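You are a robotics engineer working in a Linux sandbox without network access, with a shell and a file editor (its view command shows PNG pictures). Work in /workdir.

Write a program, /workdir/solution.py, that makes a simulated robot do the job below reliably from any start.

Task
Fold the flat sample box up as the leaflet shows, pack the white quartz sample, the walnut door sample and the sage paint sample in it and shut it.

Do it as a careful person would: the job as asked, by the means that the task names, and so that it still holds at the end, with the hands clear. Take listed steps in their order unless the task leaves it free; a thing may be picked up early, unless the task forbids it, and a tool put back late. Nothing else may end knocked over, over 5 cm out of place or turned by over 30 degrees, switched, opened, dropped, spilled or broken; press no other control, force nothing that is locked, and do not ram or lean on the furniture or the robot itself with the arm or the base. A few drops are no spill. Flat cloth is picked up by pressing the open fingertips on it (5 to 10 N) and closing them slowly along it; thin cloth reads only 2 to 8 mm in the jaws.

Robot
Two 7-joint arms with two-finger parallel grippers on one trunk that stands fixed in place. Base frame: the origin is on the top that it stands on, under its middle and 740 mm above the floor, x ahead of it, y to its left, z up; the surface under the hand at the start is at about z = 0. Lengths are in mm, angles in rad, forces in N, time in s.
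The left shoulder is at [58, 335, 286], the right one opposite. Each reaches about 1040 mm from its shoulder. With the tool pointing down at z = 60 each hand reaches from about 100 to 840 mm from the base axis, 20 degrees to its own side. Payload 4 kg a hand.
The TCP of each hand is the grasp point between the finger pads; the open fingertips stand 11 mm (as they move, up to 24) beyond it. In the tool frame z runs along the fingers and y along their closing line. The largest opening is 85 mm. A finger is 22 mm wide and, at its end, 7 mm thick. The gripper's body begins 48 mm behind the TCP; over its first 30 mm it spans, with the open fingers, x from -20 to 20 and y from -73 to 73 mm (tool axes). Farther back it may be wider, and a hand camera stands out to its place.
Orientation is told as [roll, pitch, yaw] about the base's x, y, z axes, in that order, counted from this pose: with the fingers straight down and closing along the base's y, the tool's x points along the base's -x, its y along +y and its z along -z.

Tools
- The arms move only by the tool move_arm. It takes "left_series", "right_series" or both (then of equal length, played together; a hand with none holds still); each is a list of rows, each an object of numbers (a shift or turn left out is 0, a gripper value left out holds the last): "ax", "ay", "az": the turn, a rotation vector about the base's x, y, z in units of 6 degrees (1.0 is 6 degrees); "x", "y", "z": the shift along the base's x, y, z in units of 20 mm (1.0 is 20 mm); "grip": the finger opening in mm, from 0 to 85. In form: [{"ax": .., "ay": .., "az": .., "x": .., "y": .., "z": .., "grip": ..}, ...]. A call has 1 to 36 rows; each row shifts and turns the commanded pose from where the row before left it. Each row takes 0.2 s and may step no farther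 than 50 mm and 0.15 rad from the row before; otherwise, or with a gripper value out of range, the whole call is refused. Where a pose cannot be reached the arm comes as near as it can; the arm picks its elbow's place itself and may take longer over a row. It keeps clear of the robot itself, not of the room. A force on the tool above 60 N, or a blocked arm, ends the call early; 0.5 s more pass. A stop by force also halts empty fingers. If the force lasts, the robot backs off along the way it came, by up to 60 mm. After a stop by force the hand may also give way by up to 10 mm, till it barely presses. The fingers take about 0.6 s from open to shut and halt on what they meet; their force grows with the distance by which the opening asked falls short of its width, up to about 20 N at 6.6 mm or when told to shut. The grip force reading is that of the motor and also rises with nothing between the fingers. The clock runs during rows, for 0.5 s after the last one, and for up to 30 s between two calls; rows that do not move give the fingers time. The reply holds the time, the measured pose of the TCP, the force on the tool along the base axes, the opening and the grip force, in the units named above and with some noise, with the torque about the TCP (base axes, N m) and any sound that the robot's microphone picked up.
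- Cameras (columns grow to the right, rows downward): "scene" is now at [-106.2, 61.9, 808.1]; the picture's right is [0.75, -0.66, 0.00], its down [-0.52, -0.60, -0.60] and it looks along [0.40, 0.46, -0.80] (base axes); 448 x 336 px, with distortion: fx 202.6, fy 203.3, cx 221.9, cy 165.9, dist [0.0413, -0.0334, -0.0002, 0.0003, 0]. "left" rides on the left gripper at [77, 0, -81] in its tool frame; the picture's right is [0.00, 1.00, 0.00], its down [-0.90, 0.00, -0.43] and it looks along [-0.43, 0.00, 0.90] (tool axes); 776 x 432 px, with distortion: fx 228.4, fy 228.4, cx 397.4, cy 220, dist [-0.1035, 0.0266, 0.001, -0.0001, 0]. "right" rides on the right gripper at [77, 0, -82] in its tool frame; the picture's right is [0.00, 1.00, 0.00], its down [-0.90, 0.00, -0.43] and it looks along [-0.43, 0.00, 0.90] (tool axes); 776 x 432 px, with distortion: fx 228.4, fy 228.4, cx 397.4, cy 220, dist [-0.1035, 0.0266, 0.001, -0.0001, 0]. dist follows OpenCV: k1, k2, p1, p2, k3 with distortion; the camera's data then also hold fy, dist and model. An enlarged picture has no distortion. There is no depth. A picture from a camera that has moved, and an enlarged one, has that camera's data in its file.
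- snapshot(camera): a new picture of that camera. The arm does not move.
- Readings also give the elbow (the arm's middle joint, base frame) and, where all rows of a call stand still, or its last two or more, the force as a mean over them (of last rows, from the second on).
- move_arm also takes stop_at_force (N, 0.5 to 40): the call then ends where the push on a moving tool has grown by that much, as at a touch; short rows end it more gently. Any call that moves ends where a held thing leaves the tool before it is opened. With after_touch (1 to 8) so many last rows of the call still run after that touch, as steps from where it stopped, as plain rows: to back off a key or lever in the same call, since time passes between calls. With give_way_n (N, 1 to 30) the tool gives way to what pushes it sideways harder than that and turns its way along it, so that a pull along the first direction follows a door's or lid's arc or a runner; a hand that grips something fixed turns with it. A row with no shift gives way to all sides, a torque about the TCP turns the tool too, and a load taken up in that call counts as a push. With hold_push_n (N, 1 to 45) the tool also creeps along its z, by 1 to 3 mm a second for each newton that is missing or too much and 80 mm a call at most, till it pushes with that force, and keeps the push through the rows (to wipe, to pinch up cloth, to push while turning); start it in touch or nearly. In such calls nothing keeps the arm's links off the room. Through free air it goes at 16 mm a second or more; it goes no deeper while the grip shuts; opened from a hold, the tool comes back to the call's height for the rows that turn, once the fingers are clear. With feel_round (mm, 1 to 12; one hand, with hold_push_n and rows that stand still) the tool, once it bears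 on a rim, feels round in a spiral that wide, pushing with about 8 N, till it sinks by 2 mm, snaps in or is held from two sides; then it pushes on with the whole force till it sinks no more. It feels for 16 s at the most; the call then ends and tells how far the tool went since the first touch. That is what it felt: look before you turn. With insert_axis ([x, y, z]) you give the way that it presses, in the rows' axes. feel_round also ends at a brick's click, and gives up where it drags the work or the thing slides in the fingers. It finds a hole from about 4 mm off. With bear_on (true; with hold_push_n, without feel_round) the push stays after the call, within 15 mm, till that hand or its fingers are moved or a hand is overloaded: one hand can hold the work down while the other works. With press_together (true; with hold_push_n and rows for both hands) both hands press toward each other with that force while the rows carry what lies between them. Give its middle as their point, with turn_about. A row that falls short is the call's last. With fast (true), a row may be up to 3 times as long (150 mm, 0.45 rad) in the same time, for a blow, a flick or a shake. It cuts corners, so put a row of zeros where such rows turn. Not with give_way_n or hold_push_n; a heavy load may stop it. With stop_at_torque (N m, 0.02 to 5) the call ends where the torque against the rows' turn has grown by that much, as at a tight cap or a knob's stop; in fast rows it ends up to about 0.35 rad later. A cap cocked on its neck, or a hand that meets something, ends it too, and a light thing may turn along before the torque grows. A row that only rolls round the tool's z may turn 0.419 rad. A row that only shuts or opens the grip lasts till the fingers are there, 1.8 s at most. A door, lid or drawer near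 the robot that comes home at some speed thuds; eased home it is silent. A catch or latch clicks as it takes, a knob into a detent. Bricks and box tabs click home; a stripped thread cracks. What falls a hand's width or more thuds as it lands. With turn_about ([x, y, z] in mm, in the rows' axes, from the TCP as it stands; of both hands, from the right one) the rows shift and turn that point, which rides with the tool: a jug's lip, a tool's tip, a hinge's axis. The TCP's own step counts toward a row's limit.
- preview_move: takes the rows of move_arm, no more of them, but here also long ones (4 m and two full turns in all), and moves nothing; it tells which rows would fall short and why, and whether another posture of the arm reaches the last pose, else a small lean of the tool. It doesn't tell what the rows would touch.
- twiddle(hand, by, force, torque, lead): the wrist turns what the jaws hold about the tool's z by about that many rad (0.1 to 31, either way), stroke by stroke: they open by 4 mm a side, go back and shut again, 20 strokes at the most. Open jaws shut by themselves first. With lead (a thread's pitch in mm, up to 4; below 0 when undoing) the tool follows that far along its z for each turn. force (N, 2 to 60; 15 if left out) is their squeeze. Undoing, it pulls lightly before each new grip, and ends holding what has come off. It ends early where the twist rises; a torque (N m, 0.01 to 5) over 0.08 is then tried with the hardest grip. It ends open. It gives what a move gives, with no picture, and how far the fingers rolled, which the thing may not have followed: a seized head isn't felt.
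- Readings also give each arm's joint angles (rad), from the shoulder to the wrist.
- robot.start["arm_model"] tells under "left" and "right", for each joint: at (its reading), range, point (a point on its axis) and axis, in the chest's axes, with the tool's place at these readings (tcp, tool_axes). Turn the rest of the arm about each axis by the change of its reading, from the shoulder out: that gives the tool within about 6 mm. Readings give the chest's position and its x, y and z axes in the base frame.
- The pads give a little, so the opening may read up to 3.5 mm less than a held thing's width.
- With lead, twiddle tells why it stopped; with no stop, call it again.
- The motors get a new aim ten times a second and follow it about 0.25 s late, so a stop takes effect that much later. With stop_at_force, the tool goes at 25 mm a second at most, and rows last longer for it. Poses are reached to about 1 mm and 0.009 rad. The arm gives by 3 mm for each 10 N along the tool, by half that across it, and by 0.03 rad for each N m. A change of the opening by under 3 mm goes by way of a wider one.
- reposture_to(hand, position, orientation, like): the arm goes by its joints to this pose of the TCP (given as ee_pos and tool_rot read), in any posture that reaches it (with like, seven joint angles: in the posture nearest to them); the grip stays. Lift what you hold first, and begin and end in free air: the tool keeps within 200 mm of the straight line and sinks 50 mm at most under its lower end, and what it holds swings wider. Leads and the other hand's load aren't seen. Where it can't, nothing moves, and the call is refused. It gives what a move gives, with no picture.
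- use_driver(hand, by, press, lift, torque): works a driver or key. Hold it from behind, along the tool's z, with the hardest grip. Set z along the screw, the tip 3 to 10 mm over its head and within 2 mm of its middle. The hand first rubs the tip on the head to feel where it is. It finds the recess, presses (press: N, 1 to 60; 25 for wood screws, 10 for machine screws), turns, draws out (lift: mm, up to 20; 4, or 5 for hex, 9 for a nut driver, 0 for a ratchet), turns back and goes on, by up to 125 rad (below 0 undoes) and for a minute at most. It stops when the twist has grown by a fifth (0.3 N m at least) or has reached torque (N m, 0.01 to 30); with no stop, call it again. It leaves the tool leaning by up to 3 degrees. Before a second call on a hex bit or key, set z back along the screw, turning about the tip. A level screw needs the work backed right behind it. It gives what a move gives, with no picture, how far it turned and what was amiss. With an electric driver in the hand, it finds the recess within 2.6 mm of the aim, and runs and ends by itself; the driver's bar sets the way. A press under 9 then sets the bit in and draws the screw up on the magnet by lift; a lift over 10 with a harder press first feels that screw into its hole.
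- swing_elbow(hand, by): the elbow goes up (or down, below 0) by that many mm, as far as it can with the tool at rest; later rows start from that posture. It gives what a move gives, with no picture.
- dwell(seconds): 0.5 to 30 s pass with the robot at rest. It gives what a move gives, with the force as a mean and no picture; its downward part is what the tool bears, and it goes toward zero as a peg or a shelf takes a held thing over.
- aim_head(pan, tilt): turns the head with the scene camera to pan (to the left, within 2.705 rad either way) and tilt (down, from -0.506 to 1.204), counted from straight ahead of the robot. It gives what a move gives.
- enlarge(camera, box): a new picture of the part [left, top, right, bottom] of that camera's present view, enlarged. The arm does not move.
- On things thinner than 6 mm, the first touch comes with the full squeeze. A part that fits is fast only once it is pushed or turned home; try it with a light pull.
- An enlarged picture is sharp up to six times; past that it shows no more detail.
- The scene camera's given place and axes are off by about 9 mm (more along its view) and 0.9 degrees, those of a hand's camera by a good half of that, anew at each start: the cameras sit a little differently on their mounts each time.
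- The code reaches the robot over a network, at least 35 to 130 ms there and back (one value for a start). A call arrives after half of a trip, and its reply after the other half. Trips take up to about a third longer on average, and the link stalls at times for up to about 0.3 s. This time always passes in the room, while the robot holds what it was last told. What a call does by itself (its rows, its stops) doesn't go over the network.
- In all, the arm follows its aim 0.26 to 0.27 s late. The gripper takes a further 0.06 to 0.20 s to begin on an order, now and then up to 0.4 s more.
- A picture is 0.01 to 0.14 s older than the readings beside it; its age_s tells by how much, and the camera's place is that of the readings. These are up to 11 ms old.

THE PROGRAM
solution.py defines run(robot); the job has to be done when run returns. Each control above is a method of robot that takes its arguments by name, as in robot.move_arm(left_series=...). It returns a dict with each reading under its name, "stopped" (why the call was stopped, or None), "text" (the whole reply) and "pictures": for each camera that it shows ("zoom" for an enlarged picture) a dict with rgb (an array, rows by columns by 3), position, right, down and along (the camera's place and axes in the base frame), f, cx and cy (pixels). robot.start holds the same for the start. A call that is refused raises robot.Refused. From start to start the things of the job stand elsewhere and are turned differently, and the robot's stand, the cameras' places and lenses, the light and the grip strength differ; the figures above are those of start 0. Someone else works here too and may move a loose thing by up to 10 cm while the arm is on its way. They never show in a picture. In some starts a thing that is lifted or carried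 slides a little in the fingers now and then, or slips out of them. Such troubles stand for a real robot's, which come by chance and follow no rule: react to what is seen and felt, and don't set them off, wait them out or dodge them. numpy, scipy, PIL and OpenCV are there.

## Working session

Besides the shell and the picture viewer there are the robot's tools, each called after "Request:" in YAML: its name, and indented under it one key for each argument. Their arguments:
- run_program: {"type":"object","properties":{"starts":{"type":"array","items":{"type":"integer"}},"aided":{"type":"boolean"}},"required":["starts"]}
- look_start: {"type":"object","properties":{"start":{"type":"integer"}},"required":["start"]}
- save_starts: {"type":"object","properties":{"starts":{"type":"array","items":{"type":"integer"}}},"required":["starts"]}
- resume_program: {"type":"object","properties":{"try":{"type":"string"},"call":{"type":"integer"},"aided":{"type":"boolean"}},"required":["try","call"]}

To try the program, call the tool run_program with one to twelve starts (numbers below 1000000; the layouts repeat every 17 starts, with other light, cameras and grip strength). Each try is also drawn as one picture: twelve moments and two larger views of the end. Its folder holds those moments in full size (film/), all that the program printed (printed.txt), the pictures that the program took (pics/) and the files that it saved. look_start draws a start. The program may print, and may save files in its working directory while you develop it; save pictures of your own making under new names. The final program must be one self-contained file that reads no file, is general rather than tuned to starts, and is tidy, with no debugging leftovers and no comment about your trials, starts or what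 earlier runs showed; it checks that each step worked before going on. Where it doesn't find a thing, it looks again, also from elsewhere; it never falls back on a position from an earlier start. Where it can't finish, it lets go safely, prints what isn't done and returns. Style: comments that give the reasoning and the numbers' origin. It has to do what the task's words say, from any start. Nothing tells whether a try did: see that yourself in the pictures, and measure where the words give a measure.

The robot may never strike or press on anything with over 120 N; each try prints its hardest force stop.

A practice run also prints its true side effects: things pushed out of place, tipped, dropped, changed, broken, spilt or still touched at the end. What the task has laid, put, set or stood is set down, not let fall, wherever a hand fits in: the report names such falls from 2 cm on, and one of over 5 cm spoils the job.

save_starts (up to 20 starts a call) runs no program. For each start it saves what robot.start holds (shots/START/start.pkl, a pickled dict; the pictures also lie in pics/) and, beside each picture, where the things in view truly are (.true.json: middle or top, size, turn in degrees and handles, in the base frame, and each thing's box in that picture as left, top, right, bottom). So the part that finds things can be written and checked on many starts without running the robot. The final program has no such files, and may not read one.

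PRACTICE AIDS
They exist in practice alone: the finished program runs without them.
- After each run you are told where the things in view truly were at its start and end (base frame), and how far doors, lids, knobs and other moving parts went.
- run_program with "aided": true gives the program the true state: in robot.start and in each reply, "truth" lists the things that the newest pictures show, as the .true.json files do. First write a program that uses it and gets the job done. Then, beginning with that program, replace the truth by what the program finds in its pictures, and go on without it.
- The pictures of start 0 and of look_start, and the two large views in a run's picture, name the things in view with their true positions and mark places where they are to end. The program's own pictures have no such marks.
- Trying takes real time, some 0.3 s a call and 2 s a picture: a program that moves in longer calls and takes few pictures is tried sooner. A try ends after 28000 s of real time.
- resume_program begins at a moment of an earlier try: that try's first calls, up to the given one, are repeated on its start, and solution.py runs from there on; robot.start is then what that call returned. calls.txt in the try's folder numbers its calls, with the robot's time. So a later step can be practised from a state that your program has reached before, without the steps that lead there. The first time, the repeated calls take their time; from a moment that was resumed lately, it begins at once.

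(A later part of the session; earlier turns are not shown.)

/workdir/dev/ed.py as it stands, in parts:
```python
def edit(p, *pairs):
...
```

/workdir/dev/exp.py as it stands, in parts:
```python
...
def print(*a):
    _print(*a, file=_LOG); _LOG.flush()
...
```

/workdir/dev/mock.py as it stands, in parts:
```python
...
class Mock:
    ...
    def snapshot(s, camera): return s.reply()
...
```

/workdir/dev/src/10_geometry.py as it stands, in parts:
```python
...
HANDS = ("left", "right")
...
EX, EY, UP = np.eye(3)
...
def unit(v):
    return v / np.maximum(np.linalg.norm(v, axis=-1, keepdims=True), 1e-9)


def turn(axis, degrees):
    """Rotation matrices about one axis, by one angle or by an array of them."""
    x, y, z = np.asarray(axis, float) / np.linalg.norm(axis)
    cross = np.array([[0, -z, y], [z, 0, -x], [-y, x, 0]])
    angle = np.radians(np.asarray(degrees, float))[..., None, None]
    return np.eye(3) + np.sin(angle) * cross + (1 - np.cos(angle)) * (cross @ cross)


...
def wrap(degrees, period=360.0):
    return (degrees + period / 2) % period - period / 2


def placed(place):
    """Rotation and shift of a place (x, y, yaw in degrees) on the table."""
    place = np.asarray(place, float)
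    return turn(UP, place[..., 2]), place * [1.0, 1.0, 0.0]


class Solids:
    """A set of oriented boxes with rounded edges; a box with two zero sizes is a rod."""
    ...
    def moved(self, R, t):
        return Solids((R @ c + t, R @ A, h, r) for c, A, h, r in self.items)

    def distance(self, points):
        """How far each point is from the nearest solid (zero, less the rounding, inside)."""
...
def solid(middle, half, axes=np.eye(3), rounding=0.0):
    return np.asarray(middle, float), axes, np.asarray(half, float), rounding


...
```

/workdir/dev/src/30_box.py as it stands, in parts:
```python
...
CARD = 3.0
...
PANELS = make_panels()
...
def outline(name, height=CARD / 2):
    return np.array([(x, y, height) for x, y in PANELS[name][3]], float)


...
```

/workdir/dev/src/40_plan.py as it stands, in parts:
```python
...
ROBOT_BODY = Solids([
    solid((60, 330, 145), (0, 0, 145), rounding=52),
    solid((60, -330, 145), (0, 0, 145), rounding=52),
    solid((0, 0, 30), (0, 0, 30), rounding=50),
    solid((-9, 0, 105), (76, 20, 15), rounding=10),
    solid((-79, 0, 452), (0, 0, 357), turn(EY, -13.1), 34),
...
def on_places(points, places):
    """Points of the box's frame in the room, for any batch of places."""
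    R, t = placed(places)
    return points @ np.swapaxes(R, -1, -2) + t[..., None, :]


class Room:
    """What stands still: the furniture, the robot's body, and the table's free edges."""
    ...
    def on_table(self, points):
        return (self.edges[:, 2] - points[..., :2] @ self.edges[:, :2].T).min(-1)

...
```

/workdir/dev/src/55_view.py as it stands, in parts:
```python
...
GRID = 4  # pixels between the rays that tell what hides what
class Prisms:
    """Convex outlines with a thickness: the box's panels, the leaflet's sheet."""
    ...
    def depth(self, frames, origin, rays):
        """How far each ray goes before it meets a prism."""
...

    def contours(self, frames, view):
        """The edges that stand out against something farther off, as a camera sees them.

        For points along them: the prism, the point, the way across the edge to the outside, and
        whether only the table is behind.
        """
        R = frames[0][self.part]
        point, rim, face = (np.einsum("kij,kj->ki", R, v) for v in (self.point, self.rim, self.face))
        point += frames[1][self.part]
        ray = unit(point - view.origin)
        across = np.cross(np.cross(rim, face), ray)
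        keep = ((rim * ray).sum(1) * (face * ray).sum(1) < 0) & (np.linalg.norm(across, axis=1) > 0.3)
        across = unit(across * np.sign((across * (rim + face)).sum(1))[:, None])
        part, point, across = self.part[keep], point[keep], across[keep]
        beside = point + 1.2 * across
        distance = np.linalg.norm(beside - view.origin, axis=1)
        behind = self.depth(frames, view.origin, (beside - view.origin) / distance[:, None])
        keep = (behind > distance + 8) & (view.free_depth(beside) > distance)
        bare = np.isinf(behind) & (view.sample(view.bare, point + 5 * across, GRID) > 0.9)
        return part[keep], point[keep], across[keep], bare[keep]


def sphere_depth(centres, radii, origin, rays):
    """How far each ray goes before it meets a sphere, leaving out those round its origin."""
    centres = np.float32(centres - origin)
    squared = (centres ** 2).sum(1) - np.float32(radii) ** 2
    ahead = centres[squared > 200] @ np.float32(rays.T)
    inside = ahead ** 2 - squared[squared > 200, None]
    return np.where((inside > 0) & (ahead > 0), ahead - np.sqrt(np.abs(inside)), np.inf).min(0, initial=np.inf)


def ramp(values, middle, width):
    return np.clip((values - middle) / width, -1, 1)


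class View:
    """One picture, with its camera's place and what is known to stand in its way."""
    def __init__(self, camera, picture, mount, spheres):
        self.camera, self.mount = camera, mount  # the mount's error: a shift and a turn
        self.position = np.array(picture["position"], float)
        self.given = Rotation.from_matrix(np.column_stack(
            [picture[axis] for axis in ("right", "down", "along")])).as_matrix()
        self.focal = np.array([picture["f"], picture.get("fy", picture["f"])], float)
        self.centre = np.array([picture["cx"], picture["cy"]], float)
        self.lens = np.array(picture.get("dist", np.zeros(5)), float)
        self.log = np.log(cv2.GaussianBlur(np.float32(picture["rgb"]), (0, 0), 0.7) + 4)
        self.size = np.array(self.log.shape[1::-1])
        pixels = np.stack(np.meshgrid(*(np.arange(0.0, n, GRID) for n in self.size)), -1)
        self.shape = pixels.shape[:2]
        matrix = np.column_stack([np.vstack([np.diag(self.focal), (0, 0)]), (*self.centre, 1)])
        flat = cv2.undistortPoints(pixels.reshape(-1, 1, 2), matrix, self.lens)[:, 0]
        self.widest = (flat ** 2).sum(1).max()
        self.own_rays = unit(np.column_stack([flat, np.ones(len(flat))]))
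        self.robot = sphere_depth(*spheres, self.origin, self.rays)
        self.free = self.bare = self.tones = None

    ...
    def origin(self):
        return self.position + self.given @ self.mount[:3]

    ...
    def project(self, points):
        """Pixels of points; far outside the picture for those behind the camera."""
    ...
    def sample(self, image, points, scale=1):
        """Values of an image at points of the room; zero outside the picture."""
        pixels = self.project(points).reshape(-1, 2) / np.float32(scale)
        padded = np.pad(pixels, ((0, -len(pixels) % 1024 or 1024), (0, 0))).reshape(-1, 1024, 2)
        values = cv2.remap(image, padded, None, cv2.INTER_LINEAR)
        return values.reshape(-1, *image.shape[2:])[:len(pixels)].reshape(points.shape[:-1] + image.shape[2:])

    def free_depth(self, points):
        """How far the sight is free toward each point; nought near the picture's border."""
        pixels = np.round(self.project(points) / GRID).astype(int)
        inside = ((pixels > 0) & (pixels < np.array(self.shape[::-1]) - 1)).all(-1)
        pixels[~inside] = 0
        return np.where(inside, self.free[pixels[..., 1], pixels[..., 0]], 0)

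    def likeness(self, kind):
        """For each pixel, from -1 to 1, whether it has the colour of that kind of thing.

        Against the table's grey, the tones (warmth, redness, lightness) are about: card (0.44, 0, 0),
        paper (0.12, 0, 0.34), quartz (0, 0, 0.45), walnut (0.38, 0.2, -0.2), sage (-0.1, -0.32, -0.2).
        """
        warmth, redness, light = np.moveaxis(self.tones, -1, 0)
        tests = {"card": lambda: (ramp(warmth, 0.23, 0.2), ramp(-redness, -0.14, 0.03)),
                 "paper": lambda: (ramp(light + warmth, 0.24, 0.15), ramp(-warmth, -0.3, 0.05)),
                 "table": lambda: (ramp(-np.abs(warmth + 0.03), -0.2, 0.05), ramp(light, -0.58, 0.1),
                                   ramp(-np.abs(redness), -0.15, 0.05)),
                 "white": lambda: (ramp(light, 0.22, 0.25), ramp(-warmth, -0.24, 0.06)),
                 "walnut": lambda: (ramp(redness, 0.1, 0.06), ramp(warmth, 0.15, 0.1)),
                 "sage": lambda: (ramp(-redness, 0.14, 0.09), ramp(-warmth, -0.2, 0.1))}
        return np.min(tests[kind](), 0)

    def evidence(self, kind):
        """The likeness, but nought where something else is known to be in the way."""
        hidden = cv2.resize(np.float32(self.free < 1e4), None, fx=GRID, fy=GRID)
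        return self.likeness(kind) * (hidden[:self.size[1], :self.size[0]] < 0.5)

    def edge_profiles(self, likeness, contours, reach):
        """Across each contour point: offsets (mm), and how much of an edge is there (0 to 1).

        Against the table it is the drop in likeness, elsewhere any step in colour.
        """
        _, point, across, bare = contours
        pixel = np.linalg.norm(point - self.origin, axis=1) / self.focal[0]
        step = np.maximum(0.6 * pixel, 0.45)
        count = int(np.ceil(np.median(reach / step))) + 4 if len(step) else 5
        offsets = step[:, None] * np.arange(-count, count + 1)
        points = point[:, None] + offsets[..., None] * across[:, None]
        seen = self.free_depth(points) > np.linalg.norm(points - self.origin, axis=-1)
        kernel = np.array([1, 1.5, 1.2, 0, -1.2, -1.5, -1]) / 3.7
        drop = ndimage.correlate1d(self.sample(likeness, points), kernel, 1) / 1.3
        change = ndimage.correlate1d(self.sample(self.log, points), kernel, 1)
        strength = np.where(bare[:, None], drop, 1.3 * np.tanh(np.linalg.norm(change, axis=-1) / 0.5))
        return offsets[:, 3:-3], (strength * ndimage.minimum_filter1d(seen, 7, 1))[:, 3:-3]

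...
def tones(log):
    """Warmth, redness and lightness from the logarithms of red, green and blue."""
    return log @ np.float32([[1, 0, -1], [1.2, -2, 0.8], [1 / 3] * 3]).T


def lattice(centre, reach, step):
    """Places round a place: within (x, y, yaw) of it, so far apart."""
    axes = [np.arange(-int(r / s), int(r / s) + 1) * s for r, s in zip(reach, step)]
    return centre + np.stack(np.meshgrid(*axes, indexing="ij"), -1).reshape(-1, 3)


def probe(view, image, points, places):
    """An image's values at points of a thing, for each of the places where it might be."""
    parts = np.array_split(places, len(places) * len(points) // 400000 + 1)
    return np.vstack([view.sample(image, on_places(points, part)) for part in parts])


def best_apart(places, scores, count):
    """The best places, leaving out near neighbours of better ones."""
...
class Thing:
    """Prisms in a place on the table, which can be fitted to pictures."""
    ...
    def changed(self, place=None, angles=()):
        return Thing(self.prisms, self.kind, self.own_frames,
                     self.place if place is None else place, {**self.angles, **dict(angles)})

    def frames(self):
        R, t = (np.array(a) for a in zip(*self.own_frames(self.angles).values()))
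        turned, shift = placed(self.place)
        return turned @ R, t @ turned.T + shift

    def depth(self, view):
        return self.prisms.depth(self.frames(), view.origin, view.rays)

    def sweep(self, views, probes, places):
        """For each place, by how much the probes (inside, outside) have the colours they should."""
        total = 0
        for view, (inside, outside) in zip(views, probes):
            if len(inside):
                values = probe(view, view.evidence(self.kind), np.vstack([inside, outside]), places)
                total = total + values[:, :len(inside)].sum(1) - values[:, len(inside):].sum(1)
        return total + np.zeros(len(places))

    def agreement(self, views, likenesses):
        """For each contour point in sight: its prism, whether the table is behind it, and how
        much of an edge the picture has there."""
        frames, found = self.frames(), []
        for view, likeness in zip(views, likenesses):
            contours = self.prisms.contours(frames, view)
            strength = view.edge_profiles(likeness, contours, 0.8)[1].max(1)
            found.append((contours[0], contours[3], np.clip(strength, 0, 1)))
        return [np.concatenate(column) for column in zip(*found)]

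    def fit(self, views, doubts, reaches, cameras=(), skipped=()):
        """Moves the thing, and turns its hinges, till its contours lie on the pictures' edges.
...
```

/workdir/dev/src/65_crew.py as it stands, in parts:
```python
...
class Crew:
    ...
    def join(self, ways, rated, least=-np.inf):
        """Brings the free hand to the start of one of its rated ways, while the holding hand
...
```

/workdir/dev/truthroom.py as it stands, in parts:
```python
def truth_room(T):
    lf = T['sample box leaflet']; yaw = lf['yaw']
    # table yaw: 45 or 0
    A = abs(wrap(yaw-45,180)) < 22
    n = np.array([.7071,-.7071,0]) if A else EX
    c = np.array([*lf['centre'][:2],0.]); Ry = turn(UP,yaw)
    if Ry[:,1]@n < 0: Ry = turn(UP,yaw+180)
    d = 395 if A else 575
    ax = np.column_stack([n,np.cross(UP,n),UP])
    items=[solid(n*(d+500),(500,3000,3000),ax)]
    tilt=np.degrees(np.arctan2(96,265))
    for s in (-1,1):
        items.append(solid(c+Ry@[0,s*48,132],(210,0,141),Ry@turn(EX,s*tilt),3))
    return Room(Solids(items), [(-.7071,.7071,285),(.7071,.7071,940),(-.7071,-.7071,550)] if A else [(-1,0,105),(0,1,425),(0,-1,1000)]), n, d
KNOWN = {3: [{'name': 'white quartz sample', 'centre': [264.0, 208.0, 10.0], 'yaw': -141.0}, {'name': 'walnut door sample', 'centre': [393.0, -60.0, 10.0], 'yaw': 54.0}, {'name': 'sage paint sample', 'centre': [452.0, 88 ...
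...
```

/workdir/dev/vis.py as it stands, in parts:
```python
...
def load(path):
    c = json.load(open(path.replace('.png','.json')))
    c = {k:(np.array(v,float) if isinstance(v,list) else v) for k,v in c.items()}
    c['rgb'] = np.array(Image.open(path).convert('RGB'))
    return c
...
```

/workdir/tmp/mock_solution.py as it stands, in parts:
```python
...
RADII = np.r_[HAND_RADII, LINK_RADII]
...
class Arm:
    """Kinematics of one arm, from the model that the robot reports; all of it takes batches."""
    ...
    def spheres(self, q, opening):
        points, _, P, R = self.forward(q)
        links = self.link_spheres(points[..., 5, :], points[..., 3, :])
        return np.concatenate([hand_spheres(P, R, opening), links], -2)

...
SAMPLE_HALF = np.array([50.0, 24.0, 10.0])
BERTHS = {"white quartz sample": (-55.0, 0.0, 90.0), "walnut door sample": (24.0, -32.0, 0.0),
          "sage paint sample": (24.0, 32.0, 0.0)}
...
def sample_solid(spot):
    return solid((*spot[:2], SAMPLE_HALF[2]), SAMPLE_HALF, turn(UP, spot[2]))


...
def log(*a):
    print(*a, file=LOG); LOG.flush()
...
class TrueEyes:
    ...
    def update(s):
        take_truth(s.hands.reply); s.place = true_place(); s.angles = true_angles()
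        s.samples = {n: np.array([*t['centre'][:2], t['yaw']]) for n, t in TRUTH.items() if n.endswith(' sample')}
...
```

```bash
cd /workdir && cat > dev/lib.py <<'E'
import os; os.environ['OMP_NUM_THREADS']=os.environ['OPENBLAS_NUM_THREADS']='1'
import glob, json, pickle, sys, time
G={}; exec(compile(''.join(open(f).read() for f in sorted(glob.glob('/workdir/dev/src/*.py')))+open('/workdir/dev/truthroom.py').read(),'all.py','exec'),G); globals().update(G)
np.set_printoptions(suppress=True, precision=1, linewidth=200)
SHOTS=sorted(int(k.split('/')[-2]) for k in glob.glob('/workdir/shots/*/'))
def shot(k):
    s=pickle.load(open(f'/workdir/shots/{k}/start.pkl','rb')); T={}
    for f in glob.glob(f'/workdir/shots/{k}/pics/*.true.json'):
        for x in json.load(open(f))['things']: T[x['name']]=x
    return s,T
def sheet(tiles,cols,name='m'):
    h=max(t.shape[0] for t in tiles); w=max(t.shape[1] for t in tiles); W=np.zeros((h*((len(tiles)+cols-1)//cols),w*cols,3),np.uint8)
    for i,t in enumerate(tiles): W[i//cols*h:i//cols*h+t.shape[0], i%cols*w:i%cols*w+t.shape[1]]=t
    cv2.imwrite(f'/workdir/tmp/{name}.png',W[...,::-1])
def dots(im,view,P,c,s=1,r=0):
    for u,v in view.project(np.array(P,float).reshape(-1,3)): cv2.circle(im,(int(round((u+.5)*s-.5)),int(round((v+.5)*s-.5))),r,c,-1)
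E
cat > dev/t_leaf.py <<'E'
from lib import *
tiles=[]
for k,cam in ((1,'left'),(7,'left'),(8,'right'),(3,'right'),(16,'left'),(0,'right')):
    s,T=shot(k); v=View(cam,s['pictures'][cam],np.zeros(6),(np.zeros((0,3)),np.zeros(0))); im=s['pictures'][cam]['rgb'].copy()
    L=T['sample box leaflet']; pl=np.array([*L['centre'][:2],L['yaw']]); print(k,pl)
    for y0,y1,c in ((-96,0,(255,0,0)),(96,0,(0,0,255))):
        C=np.array([(-210,y0,0),(210,y0,0),(210,y1,265),(-210,y1,265),(-210,y0,0)],float)
        dots(im,v,on_places(np.vstack([np.linspace(a,b,60) for a,b in zip(C,C[1:])]),pl),c,r=1)
    tiles.append(im)
sheet(tiles,2)
E
cd dev && python3 t_leaf.py
```

```text
1 [ 359. -283.  -92.]
7 [ 358.  -58. -142.]
8 [ 408.   44. -141.]
3 [ 462. -364. -105.]
16 [ 331.    9. -131.]
0 [ 433.   34. -127.]
```

View /workdir/tmp/m.png

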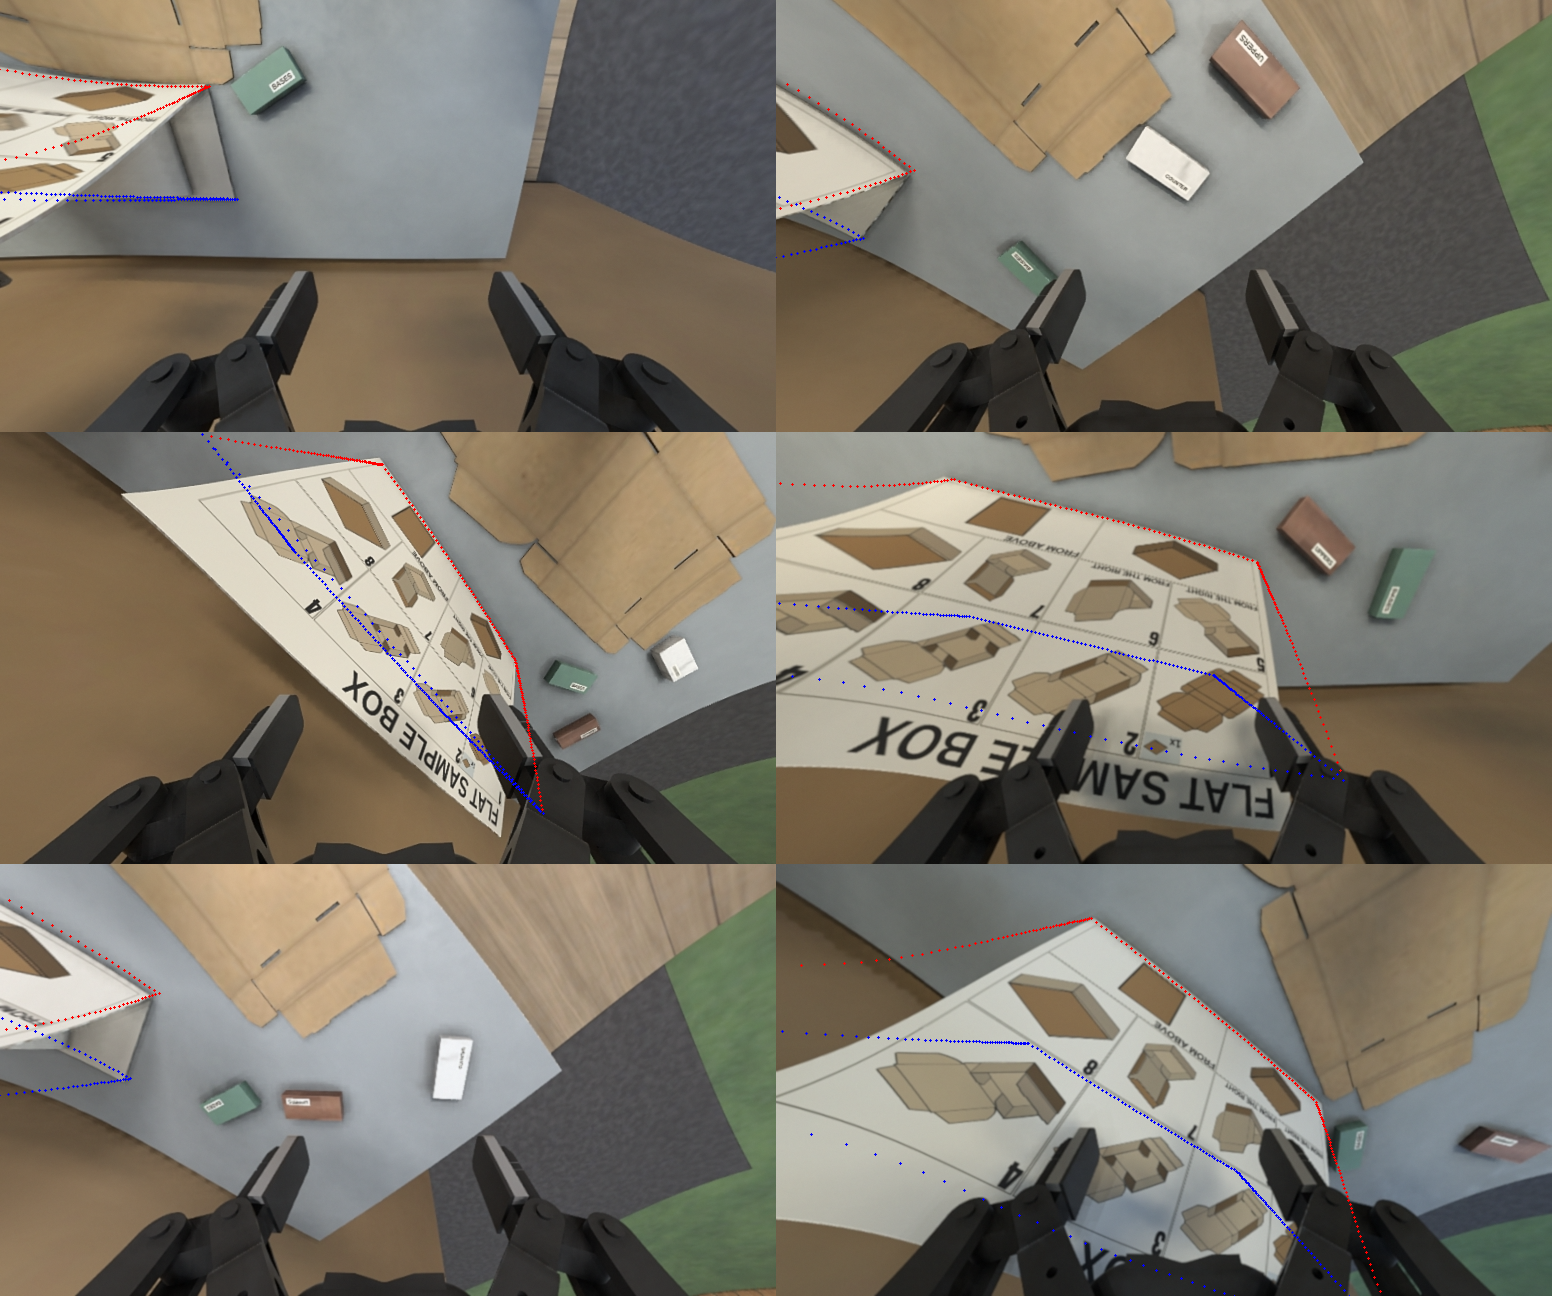

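```bash
cd /workdir/dev && cat > t_leaf.py <<'E'
from lib import *
data=[]
for k in SHOTS:
    s,T=shot(k); L=T['sample box leaflet']; pl=np.array([*L['centre'][:2],L['yaw']])
    for cam in ('left','right'):
        v=View(cam,s['pictures'][cam],np.zeros(6),(np.zeros((0,3)),np.zeros(0))); t=tones(v.log); 
        data.append((v,pl,np.float32(t[...,2]-1.5*np.clip(t[...,0]-0.2,0,1))*(t[...,2]>4.2)+0, np.float32(t[...,2]>4.2)))
def score(y1,z1,hw=210,y0=-96,z0=2):
    C=np.array([(-hw,y0,z0),(hw,y0,z0),(hw,y1,z1),(-hw,y1,z1),(-hw,y0,z0)],float); mid=C[:4].mean(0); tot=0
    P=np.vstack([np.linspace(a,b,30) for a,b in zip(C,C[1:])]); O=np.vstack([np.tile(unit((a+b)/2-mid),(30,1)) for a,b in zip(C,C[1:])])
    for v,pl,im,ok in data:
        a,b=on_places(P-5*O,pl),on_places(P+5*O,pl); good=(v.sample(ok,a)>0.99)&(v.sample(ok,b)>0.99)
        tot+=(np.clip(v.sample(im,a)-v.sample(im,b),-.4,.4)*good).sum()
    return tot
for z in (255,260,265,270): print(z,[f'{y}:{score(y,z):.0f}' for y in range(25,70,5)])
print([f'{h}:{score(45,264,h):.0f}' for h in range(202,220,2)],[f'{y}:{score(45,264,210,y):.0f}' for y in range(-104,-86,2)])
E
python3 t_leaf.py; cat ../tmp/mock_b.txt | tail -n +5
```

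```text
Traceback (most recent call last):
  File "/workdir/dev/t_leaf.py", line 15, in <module>
    for z in (255,260,265,270): print(z,[f'{y}:{score(y,z):.0f}' for y in range(25,70,5)])
                                                ~~~~~^^^^^
  File "/workdir/dev/t_leaf.py", line 12, in score
    a,b=on_places(P-5*O,pl),on_places(P+5*O,pl); good=(v.sample(ok,a)>0.99)&(v.sample(ok,b)>0.99)
                                                       ~~~~~~~~^^^^^^
  File "all.py", line 1436, in sample
cv2.error: OpenCV(4.12.0) /io/opencv/modules/imgproc/src/imgwarp.cpp:1821: error: (-215:Assertion failed) ((map1.type() == CV_32FC2 || map1.type() == CV_16SC2) && map2.empty()) || (map1.type() == CV_32FC1 && map2.type() == CV_32FC1) in function 'remap'
```

```bash
cd /workdir/dev && sed -i 's/self.widest = (flat \*\* 2).sum(1).max()/self.widest = float((flat ** 2).sum(1).max())/' src/55_view.py && python3 t_leaf.py; cat ../tmp/mock_b.txt | tail -n +5
```

```text
255 ['25:557', '30:597', '35:651', '40:687', '45:702', '50:706', '55:705', '60:744', '65:724']
260 ['25:524', '30:564', '35:623', '40:665', '45:700', '50:725', '55:787', '60:791', '65:714']
265 ['25:507', '30:549', '35:600', '40:642', '45:705', '50:778', '55:825', '60:789', '65:667']
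270 ['25:493', '30:530', '35:582', '40:643', '45:720', '50:786', '55:799', '60:722', '65:635']
['202:442', '204:537', '206:631', '208:698', '210:701', '212:645', '214:556', '216:483', '218:398'] ['-104:367', '-102:467', '-100:610', '-98:704', '-96:701', '-94:667', '-92:643', '-90:585', '-88:529']
```

```bash
cd /workdir && python3 - <<'E'
from dev.ed import edit
edit('55_view.py',
 (('    def contours(self, frames, view):','def sphere_depth'), '''    def contours(self, frames, origin):
        """The edges that stand out against something farther off, seen from `origin`.

        For points along them: the prism, the point, the way across the edge to the outside, and
        whether no other prism is behind.
        """
        R = frames[0][self.part]
        point, rim, face = (np.einsum("kij,kj->ki", R, v) for v in (self.point, self.rim, self.face))
        point += frames[1][self.part]
        ray = unit(point - origin)
        across = np.cross(np.cross(rim, face), ray)
        keep = ((rim * ray).sum(1) * (face * ray).sum(1) < 0) & (np.linalg.norm(across, axis=1) > 0.3)
        across = unit(across * np.sign((across * (rim + face)).sum(1))[:, None])
        part, point, across = self.part[keep], point[keep], across[keep]
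        beside = point + 1.2 * across - origin
        behind = self.depth(frames, origin, unit(beside))
        keep = behind > np.linalg.norm(beside, axis=1) + 8
        return part[keep], point[keep], across[keep], np.isinf(behind[keep])


'''),
 ('''    def likeness(self, kind):''','''    def sees(self, points):
        return self.free_depth(points) > np.linalg.norm(points - self.origin, axis=-1)

    def contours(self, prisms, frames):
        """Those of the prisms' contours that are in sight; the last tells if the table is behind."""
        part, point, across, alone = prisms.contours(frames, self.origin)
        keep = self.sees(point + 3 * across) & self.sees(point - 3 * across)
        bare = alone & (self.sample(self.bare, point + 4 * across, GRID) > 0.9)
        return part[keep], point[keep], across[keep], bare[keep]

    def likeness(self, kind):'''),
 ("        seen = self.free_depth(points) > np.linalg.norm(points - self.origin, axis=-1)\n",""),
 ("ndimage.minimum_filter1d(seen, 7, 1)","ndimage.minimum_filter1d(self.sees(points), 7, 1)"),
 ('''"white": lambda: (ramp(light, 0.22, 0.25), ramp(-warmth, -0.24, 0.06)),''','''"white": lambda: (light / 0.22 - np.maximum(warmth - 0.15, 0) / 0.08,),'''),
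 (('    def sweep(self','    def agreement('), '''    def sweep(self, views, places, gap, overhead=False):
        """For each place, how much more of the thing's colour is just inside its outline than
        just outside: the sum over some 50 pairs of probes, `gap` mm from it, in each picture."""
        frames, (R, t), total = self.frames(), placed(self.place), np.zeros(len(places))
        for view in views:
            _, point, across, alone = self.prisms.contours(frames, t + 3000 * UP if overhead else view.origin)
            pairs = np.flatnonzero(alone)[::int(alone.sum() / 50) + 1]
            probes = np.vstack([point[pairs] + s * gap * across[pairs] for s in (-1, 1)])
            if len(pairs):
                values = probe(view, view.evidence(self.kind), (probes - t) @ R, places)
                total += values @ np.repeat([1, -1], len(pairs))
        return total

    def search(self, views, places, overhead=False):
        """Goes to the best of these places, which may be 20 mm and 6 degrees apart."""
        found = []
        for rough in best_apart(places, self.sweep(views, places, 13, overhead), 6):
            near = lattice(rough, (20, 20, 6), (5, 5, 1.5))
            scores = self.changed(rough).sweep(views, near, 6)
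            found.append((scores.max(), near[scores.argmax()]))
        score, self.place = max(found, key=lambda pair: pair[0])
        return score

'''),
 ("            contours = self.prisms.contours(frames, view)\n","            contours = view.contours(self.prisms, frames)\n"),
 ("        contours = self.prisms.contours(frames, view)\n","        contours = view.contours(self.prisms, frames)\n"))
edit('dev/truthroom.py', ('''    tilt=np.degrees(np.arctan2(96,265))
    for s in (-1,1):
        items.append(solid(c+Ry@[0,s*48,132],(210,0,141),Ry@turn(EX,s*tilt),3))
''','''    items += LEAFLET_SOLIDS.moved(*placed([*c[:2], yaw])).items
'''), ("(-.7071,-.7071,550)]","(-.7071,-.7071,250)]"), ("(0,-1,1000)]","(0,-1,760)]"))
E
cat > dev/src/60_eyes.py <<'E'


# --------------------------------------------------------------------------- what is where

def rectangle(x, y):
    return np.array([(-x, -y, 0), (x, -y, 0), (x, y, 0), (-x, y, 0)], float)


BOX_PRISMS = Prisms([outline(name) for name in PANELS], CARD, 6.0)
SAMPLE_PRISM = Prisms([rectangle(*SAMPLE_HALF[:2])], 2 * SAMPLE_HALF[2], 8.0)
# The leaflet, measured in pictures: a sheet that leans back by 30 degrees over a flat foot.
# Its frame: origin under the foot's middle, y to the back.
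SHEET_PRISM = Prisms([rectangle(209.5, 152.5)], 2.0, 10.0)
SHEET_FRAME = turn(EX, 60.0), np.array([0.0, -20.0, 132.0])
FOOT_PRISM = Prisms([rectangle(210, 97)], 4.0, 50.0)
LEAFLET_SOLIDS = Solids([solid(SHEET_FRAME[1], (210, 153, 0), SHEET_FRAME[0], 4),
                         solid((0, 0, 0), (210, 96, 0), rounding=4),
                         solid((0, 20, 80), (170, 0, 80), rounding=20)])


def lying(prisms, place, height=0.0):
    return Thing(prisms, None, lambda _: {0: (np.eye(3), height * UP)}, place, {})


def body_spheres():
    """The robot's fixed parts as strings of spheres."""
    centres, radii = [], []
    for middle, axes, half, rounding in ROBOT_BODY.items[:-1]:
        along = np.argmax(half)
        for t in np.linspace(-1, 1, int(half[along] / 12) + 2):
            centres.append(middle + t * half[along] * axes[:, along])
            radii.append(rounding + np.sort(half)[1])
    return np.array(centres), np.array(radii)


def best_rectangle(weights):
    """Rows and columns of the block round the middle of an array that has the greatest sum."""
    middle = len(weights) // 2
    bounds = [[middle - 8, middle + 8], [middle - 8, middle + 8]]
    for axis in (0, 1) * 4:
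        low, high = bounds[1 - axis]
        running = np.r_[0, np.cumsum(np.moveaxis(weights, axis, 0)[:, low:high].sum(1))]
        bounds[axis] = [running[:middle].argmin(), middle + running[middle:].argmax()]
    return running[bounds[1][1]] - running[bounds[1][0]], bounds


def sample_probes(floor):
    """Points round a sample's top: just inside, just outside, and just outside at its foot."""
    top = SAMPLE_PRISM.face[:, 2] > 0
    point, rim = SAMPLE_PRISM.point[top] + floor * UP, SAMPLE_PRISM.rim[top]
    return np.vstack([point - 3.5 * rim, point + 3.5 * rim, point + 3.5 * rim - 2 * SAMPLE_HALF[2] * UP])


class Eyes:
    """Finds the table, the leaflet, the box and the samples in pictures, and keeps track of them."""

    def __init__(self, hands):
        self.hands = hands
        self.mounts = {camera: np.zeros(6) for camera in ("scene",) + HANDS}
        self.greys = {}  # the table's tones in each camera
        self.room = self.leaflet = self.box = None
        self.samples = {}  # name: place
        self.floors = {}  # name: the height of what it lies on

    @property
    def place(self):
        return self.box.place

    @property
    def angles(self):
        return self.box.angles

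    def sample_solids(self, but=None):
        return Solids(sample_solid(spot) for name, spot in self.samples.items() if name != but)

    # ---- pictures

    def view(self, camera, reply=None):
        """The picture that a reply holds, or a new one."""
        reply = reply or self.hands.robot.snapshot(camera=camera)
        centres, radii = [[part] for part in body_spheres()]
        for hand, arm in self.hands.arms.items():
            readings = reply if hand + "_ee_pos" in reply else self.hands.reply
            centres.append(arm.spheres(readings[hand + "_joint angles"], readings[hand + "_grip_width"]))
            radii.append(RADII)
        view = View(camera, reply["pictures"][camera], self.mounts[camera],
                    (np.vstack(centres), np.concatenate(radii)))
        self.prepare([view], "box")
        return view

    def prepare(self, views, subject):
        """Readies pictures for a look at one thing: all the others are in its way."""
        things = {name: lying(SAMPLE_PRISM, spot, self.floors.get(name, 0.0))
                  for name, spot in self.samples.items()}
        if self.leaflet:
            things.update(leaflet=self.leaflet, foot=lying(FOOT_PRISM, self.leaflet.place))
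        if self.box:
            things["box"] = self.box
        for view in views:
            depths = {name: thing.depth(view) for name, thing in things.items()}
            ground = view.ground()
            table = (self.room.on_table(ground) > 0 if self.room
                     else np.linalg.norm(ground, axis=1) < 750)
            tone = tones(view.log[::GRID, ::GRID]).reshape(-1, 3)
            grey = (table & np.isinf(np.min([view.robot, *depths.values()], 0)) & (tone[:, 2] > 3.8)
                    & (np.abs(tone[:, 0]) < 0.22) & (np.abs(tone[:, 1]) < 0.16))
            if grey.sum() > 150:
                self.greys[view.camera] = np.median(tone[grey], 0)
            others = [depth for name, depth in depths.items() if name != subject]
            view.prepare(np.min([view.robot, *others], 0), table, self.greys.get(view.camera, (0, 0, 4.9)))

    # ---- the first look round

    def find_leaflet(self, views):
        """The leaflet stands within reach, and faces the robot more than not."""
        places = lattice(np.zeros(3), (850, 850, 177), (20, 20, 6))
        back = (turn(UP, places[:, 2]) @ EY * places)[:, :2].sum(1)
        places = places[(back > 100) & (np.hypot(*places[:, :2].T) < 850)]
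        leaflet = Thing(SHEET_PRISM, "paper", lambda _: {0: SHEET_FRAME}, np.zeros(3), {})
        self.prepare(views, "leaflet")
        if leaflet.search(views, places, overhead=True) > 35:
            self.leaflet = leaflet

    def find_blank(self, views):
        places = lattice(np.zeros(3), (800, 800, 177), (20, 20, 6))
        box = Thing(BOX_PRISMS, "card", panel_frames, np.zeros(3), {})
        self.prepare(views, "box")
        if box.search(views, places[np.hypot(*places[:, :2].T) < 800], overhead=True) > 30:
            self.box = box

    def find_room(self, views, spare):
        """The table is the rectangle round the robot that holds the most grey; a wall rises from
        the edge behind the leaflet. The furniture is taken as larger by `spare`."""
        cell, half = 8.0, 150
        points = np.stack([*np.mgrid[-half:half + 1, -half:half + 1] * cell,
                           np.zeros((2 * half + 1,) * 2)], -1)
        self.prepare(views, None)
        votes = sum(view.sample(view.evidence("table"), points) * 300 * view.origin[2]
                    / ((points - view.origin) ** 2).sum(-1) for view in views)
        weights = np.clip(4 * votes, -1, 1) - 0.03  # what no picture shows is not counted on
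        weights[(LEAFLET_SOLIDS.moved(*placed(self.leaflet.place)).distance(points) < 0)] = 0.5
        found = []
        for yaw in self.leaflet.place[2] + np.arange(-40, 40, 0.5):
            matrix = cv2.getRotationMatrix2D((half, half), -yaw, 1.0)
            found.append((*best_rectangle(cv2.warpAffine(np.float32(weights), matrix, weights.shape)), yaw))
        _, bounds, yaw = max(found, key=lambda fit: fit[0])
        axes = turn(UP, yaw)
        edges = [(*sign * axes[:2, axis], sign * (bounds[axis][sign > 0] - half - 0.5) * cell)
                 for axis in (0, 1) for sign in (-1, 1)]
        wall = solid(axes[:, 1] * (edges[3][2] + 500), (3000, 500, 3000), axes, 4)
        furniture = Solids([wall]) + LEAFLET_SOLIDS.moved(*placed(self.leaflet.place))
        self.room = Room(Solids((c, A, h, r + spare) for c, A, h, r in furniture.items), edges)

    # ---- the samples

    def sample_scores(self, name, views, places):
        """For each place: the share of the sample's outline that the pictures bear out, and the
        share that they would show. Near pictures count for more."""
        probes = sample_probes(self.floors.get(name, 0.0))
        scores, shares, weights = [], [], []
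        for view in views:
            inside, beside, below = np.split(probe(view, view.likeness(name.split()[0]), probes, places), 3, 1)
            seen = np.mean(np.split(view.sees(on_places(probes, places)), 3, 1)[:2], 0) == 1
            # On the camera's side the upper probe meets the sample's flank, on the other the lower.
            step = np.clip(inside - np.minimum(beside, below), -1, 1) * (inside > -0.6)
            scores.append((step * seen).mean(1))
            shares.append(seen.mean(1))
            weights.append(np.linalg.norm(places.mean(0) * [1, 1, 0] - view.origin) ** -2)
        weights = np.array(weights) * (np.max(shares, 1) + 1e-6)
        return np.average(scores, 0, weights), np.average(shares, 0, weights)

    def refine_sample(self, name, views, spot, turns):
        """The best place near a spot, its score, and the share of its outline in sight."""
        for reach, step in (((16, 16, turns), (4, 4, 7.5)), ((4, 4, 6), (1.3, 1.3, 2))):
            places = lattice(spot, reach, step)
            scores, shares = self.sample_scores(name, views, places)
            best = np.argmax(scores - 2e-3 * np.linalg.norm(places - spot, axis=1) / step[0])
            spot = places[best]
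        return spot, scores[best], shares[best]

    def find_sample(self, name, views):
        """Looks all over the table for patches of its colour, and among those for its shape."""
        self.prepare(views, name)
        spots = lattice(np.zeros(3), (1000, 1000, 0), (10, 10, 1))
        spots = spots[self.room.on_table(spots) > 0]
        ring = turn(UP, np.arange(0, 360, 45.0)) @ EX
        probes = np.vstack([13 * ring, 68 * ring]) + 2 * SAMPLE_HALF[2] * UP
        patches = np.zeros(len(spots))
        for view in views:
            values = probe(view, view.likeness(name.split()[0]), probes, spots)
            contrast = np.percentile(values[:, :8], 30, axis=1) - np.percentile(values[:, 8:], 70, axis=1)
            patches += np.clip(contrast, 0, 2) * view.sees(spots + 22 * UP)
        spot, score, share = max((self.refine_sample(name, views, rough, 90)
                                  for rough in best_apart(spots, patches, 7)), key=lambda found: found[1])
        if score > max(0.4, 0.6 * share):
            self.samples[name] = spot
        return score, share
E
cat > dev/t_first.py <<'E'
from lib import *
class H: pass
def eyes(s):
    h=H(); h.arms={x:Arm(s,x) for x in HANDS}; h.reply=s; return Eyes(h)
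tiles=[]
for k in list(map(int,sys.argv[1:])) or SHOTS:
    s,T=shot(k); e=eyes(s); t0=time.time()
    sc=e.view('scene',s); e.find_leaflet([sc]); e.find_blank([sc])
    if not (e.leaflet and e.box): print(k,'missing',e.leaflet,e.box); continue
    e.find_room([sc],0); V=[sc]+[e.view(c,s) for c in HANDS]; e.find_room(V,0)
    def err(p,x,d=0,per=360): return np.r_[p[:2]-x['centre'][:2],wrap(p[2]-x['yaw']-d,per)].round().astype(int)
    out=[]
    for n in BERTHS:
        a,b=e.find_sample(n,V[1:]); out.append(f"{n[:2]} {a:.2f}/{b:.2f} {err(e.samples[n],T[n],0,180) if n in e.samples else None}")
    E=e.room.edges
    print(k,err(e.leaflet.place,T['sample box leaflet']),err(e.place,T['flat sample box'],-90),f'{np.degrees(np.arctan2(E[3,1],E[3,0])):.1f}',E[:,2].astype(int),*out,f'{time.time()-t0:.0f}s',flush=True)
E
cd dev && timeout 550 python3 t_first.py 0 1 2 3 4 5 6 7 8 11; cat ../tmp/mock_b.txt | tail -n +5
```

```text
0 [ 2 -9  1] [-4 -7  0] -45.5 [1004  132  260  436] wh 1.00/1.00 [ 4 -5  3] wa 0.98/1.00 [0 1 0] sa 0.89/0.89 [3 7 1] 17s
1 missing <Thing object at 0x7fca7ed89390> None
2 missing None None
3 [18  4 -2] [ 8 13  0] 0.0 [396 900  60 636] wh 0.78/0.78 [-1 -4  4] wa 0.93/1.00 [-2  0  0] sa 0.65/1.00 [-15  -4  -1] 14s
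4 [ 7  5 -1] [-2 10  1] -46.0 [996 156 268 428] wh 0.94/0.94 [-6 -5  0] wa 0.58/1.00 None sa 0.79/0.87 [-5 -2 -2] 11s
5 missing None None
6 [ -4 -11   2] [-10  -3   0] -45.5 [900 140 268 436] wh 0.98/1.00 [2 1 0] wa 0.97/1.00 [1 1 0] sa 0.99/1.00 [ 2 -2  0] 15s
7 missing None <Thing object at 0x7fca94749b00>
8 [-13  16  -2] [-11  16   0] -44.5 [996 204 260 428] wh 0.94/1.00 [-7  4  1] wa 0.47/0.61 [-7  9  0] sa 0.71/1.00 [-7 10  4] 21s
11 missing None None
8 (whl) crr66 crl107 (sal^) [523,-13,-20] ear217 ear238 str248 ear268 eal314 stl347 crr385 ror422 se-450 [650,58,-27] crl497 crl537 crr574 lir612 upl671 (whl) pa-693 (wal) pa-712 (sal^) pa-748 !!shut lid: the left hand was stopped: out of reach (mock) calls 390 cpu 80
10 crr41 (whl) [525,-53,-18] crl120 ear164 ear186 str196 ear216 eal266 stl298 crr337 ror367 se-395 (sal^) [638,60,-25] crl483 crl519 crr561 lir596 upl647 (whl) pa-674 (wal) pa-693 (sal^) pa-729 sh-761 calls 408 cpu 77
5 crr40 crl87 ear131 ear147 str155 ear174 eal218 stl237 crr280 ror328 se-350 [692,-26,0] crl390 (wal) [650,45,-30] crl486 crr515 lir558 upl610 (whl) pa-627 !!pack walnut door sample: no hand can take it to the box [692,2,-30] !!pack walnut door sample: no hand can take it to the box [735,-40,-30] !!pack walnut door sample: no hand can take it to the box calls 362 cpu 68
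9 (sal) crr70 crl135 [533,21,-35] ear190 ear210 str220 ear240 eal289 stl298 crr343 [491,7,-12] ror407 se-427 crl463 [660,35,-27] crl527 crr575 lir618 upl665 (whl) pa-684 (wal) pa-702 (sal) pa-723 !!shut lid: the left hand was stopped: out of reach (mock) calls 384 cpu 74
2 (sal) crr41 (wal) [523,-41,-23] crl103 ear143 ear164 str174 ear194 eal237 stl256 (whl) crr309 ror354 se-374 [580,100,-23] crl413 crl448 crr483 lil523 upl576 (whl) pa-599 (wal) pa-619 (sal) pa-636 !!shut lid: the left hand was stopped: out of reach (mock) calls 364 cpu 82
6 crr31 crl74 [42,-1,-8] [-31,-25,-18] [-390,-154,-100] ear182 eal221 stl239 eal263 !!ear left back ear: the right arm finds no route [-334,-126,-115] ear359 str377 crl408 !!roll front wall: the arms cannot get at it [-164,-126,58] !!roll front wall: the arms cannot get at it [-249,-126,73] ror484 se-526 !!crease lid flap: the right arm finds no route [-362,-154,95] !!crease lid flap: the right arm finds no route [-419,-98,178] crr655 crr691 crl732 lir805 !!upright back wall: the right arm finds no route [-362,-98,-107] !!upright back wall: the right arm finds no route [-320,-140,-107] !!upright back wall: the right arm finds no route calls 502 cpu 247
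```

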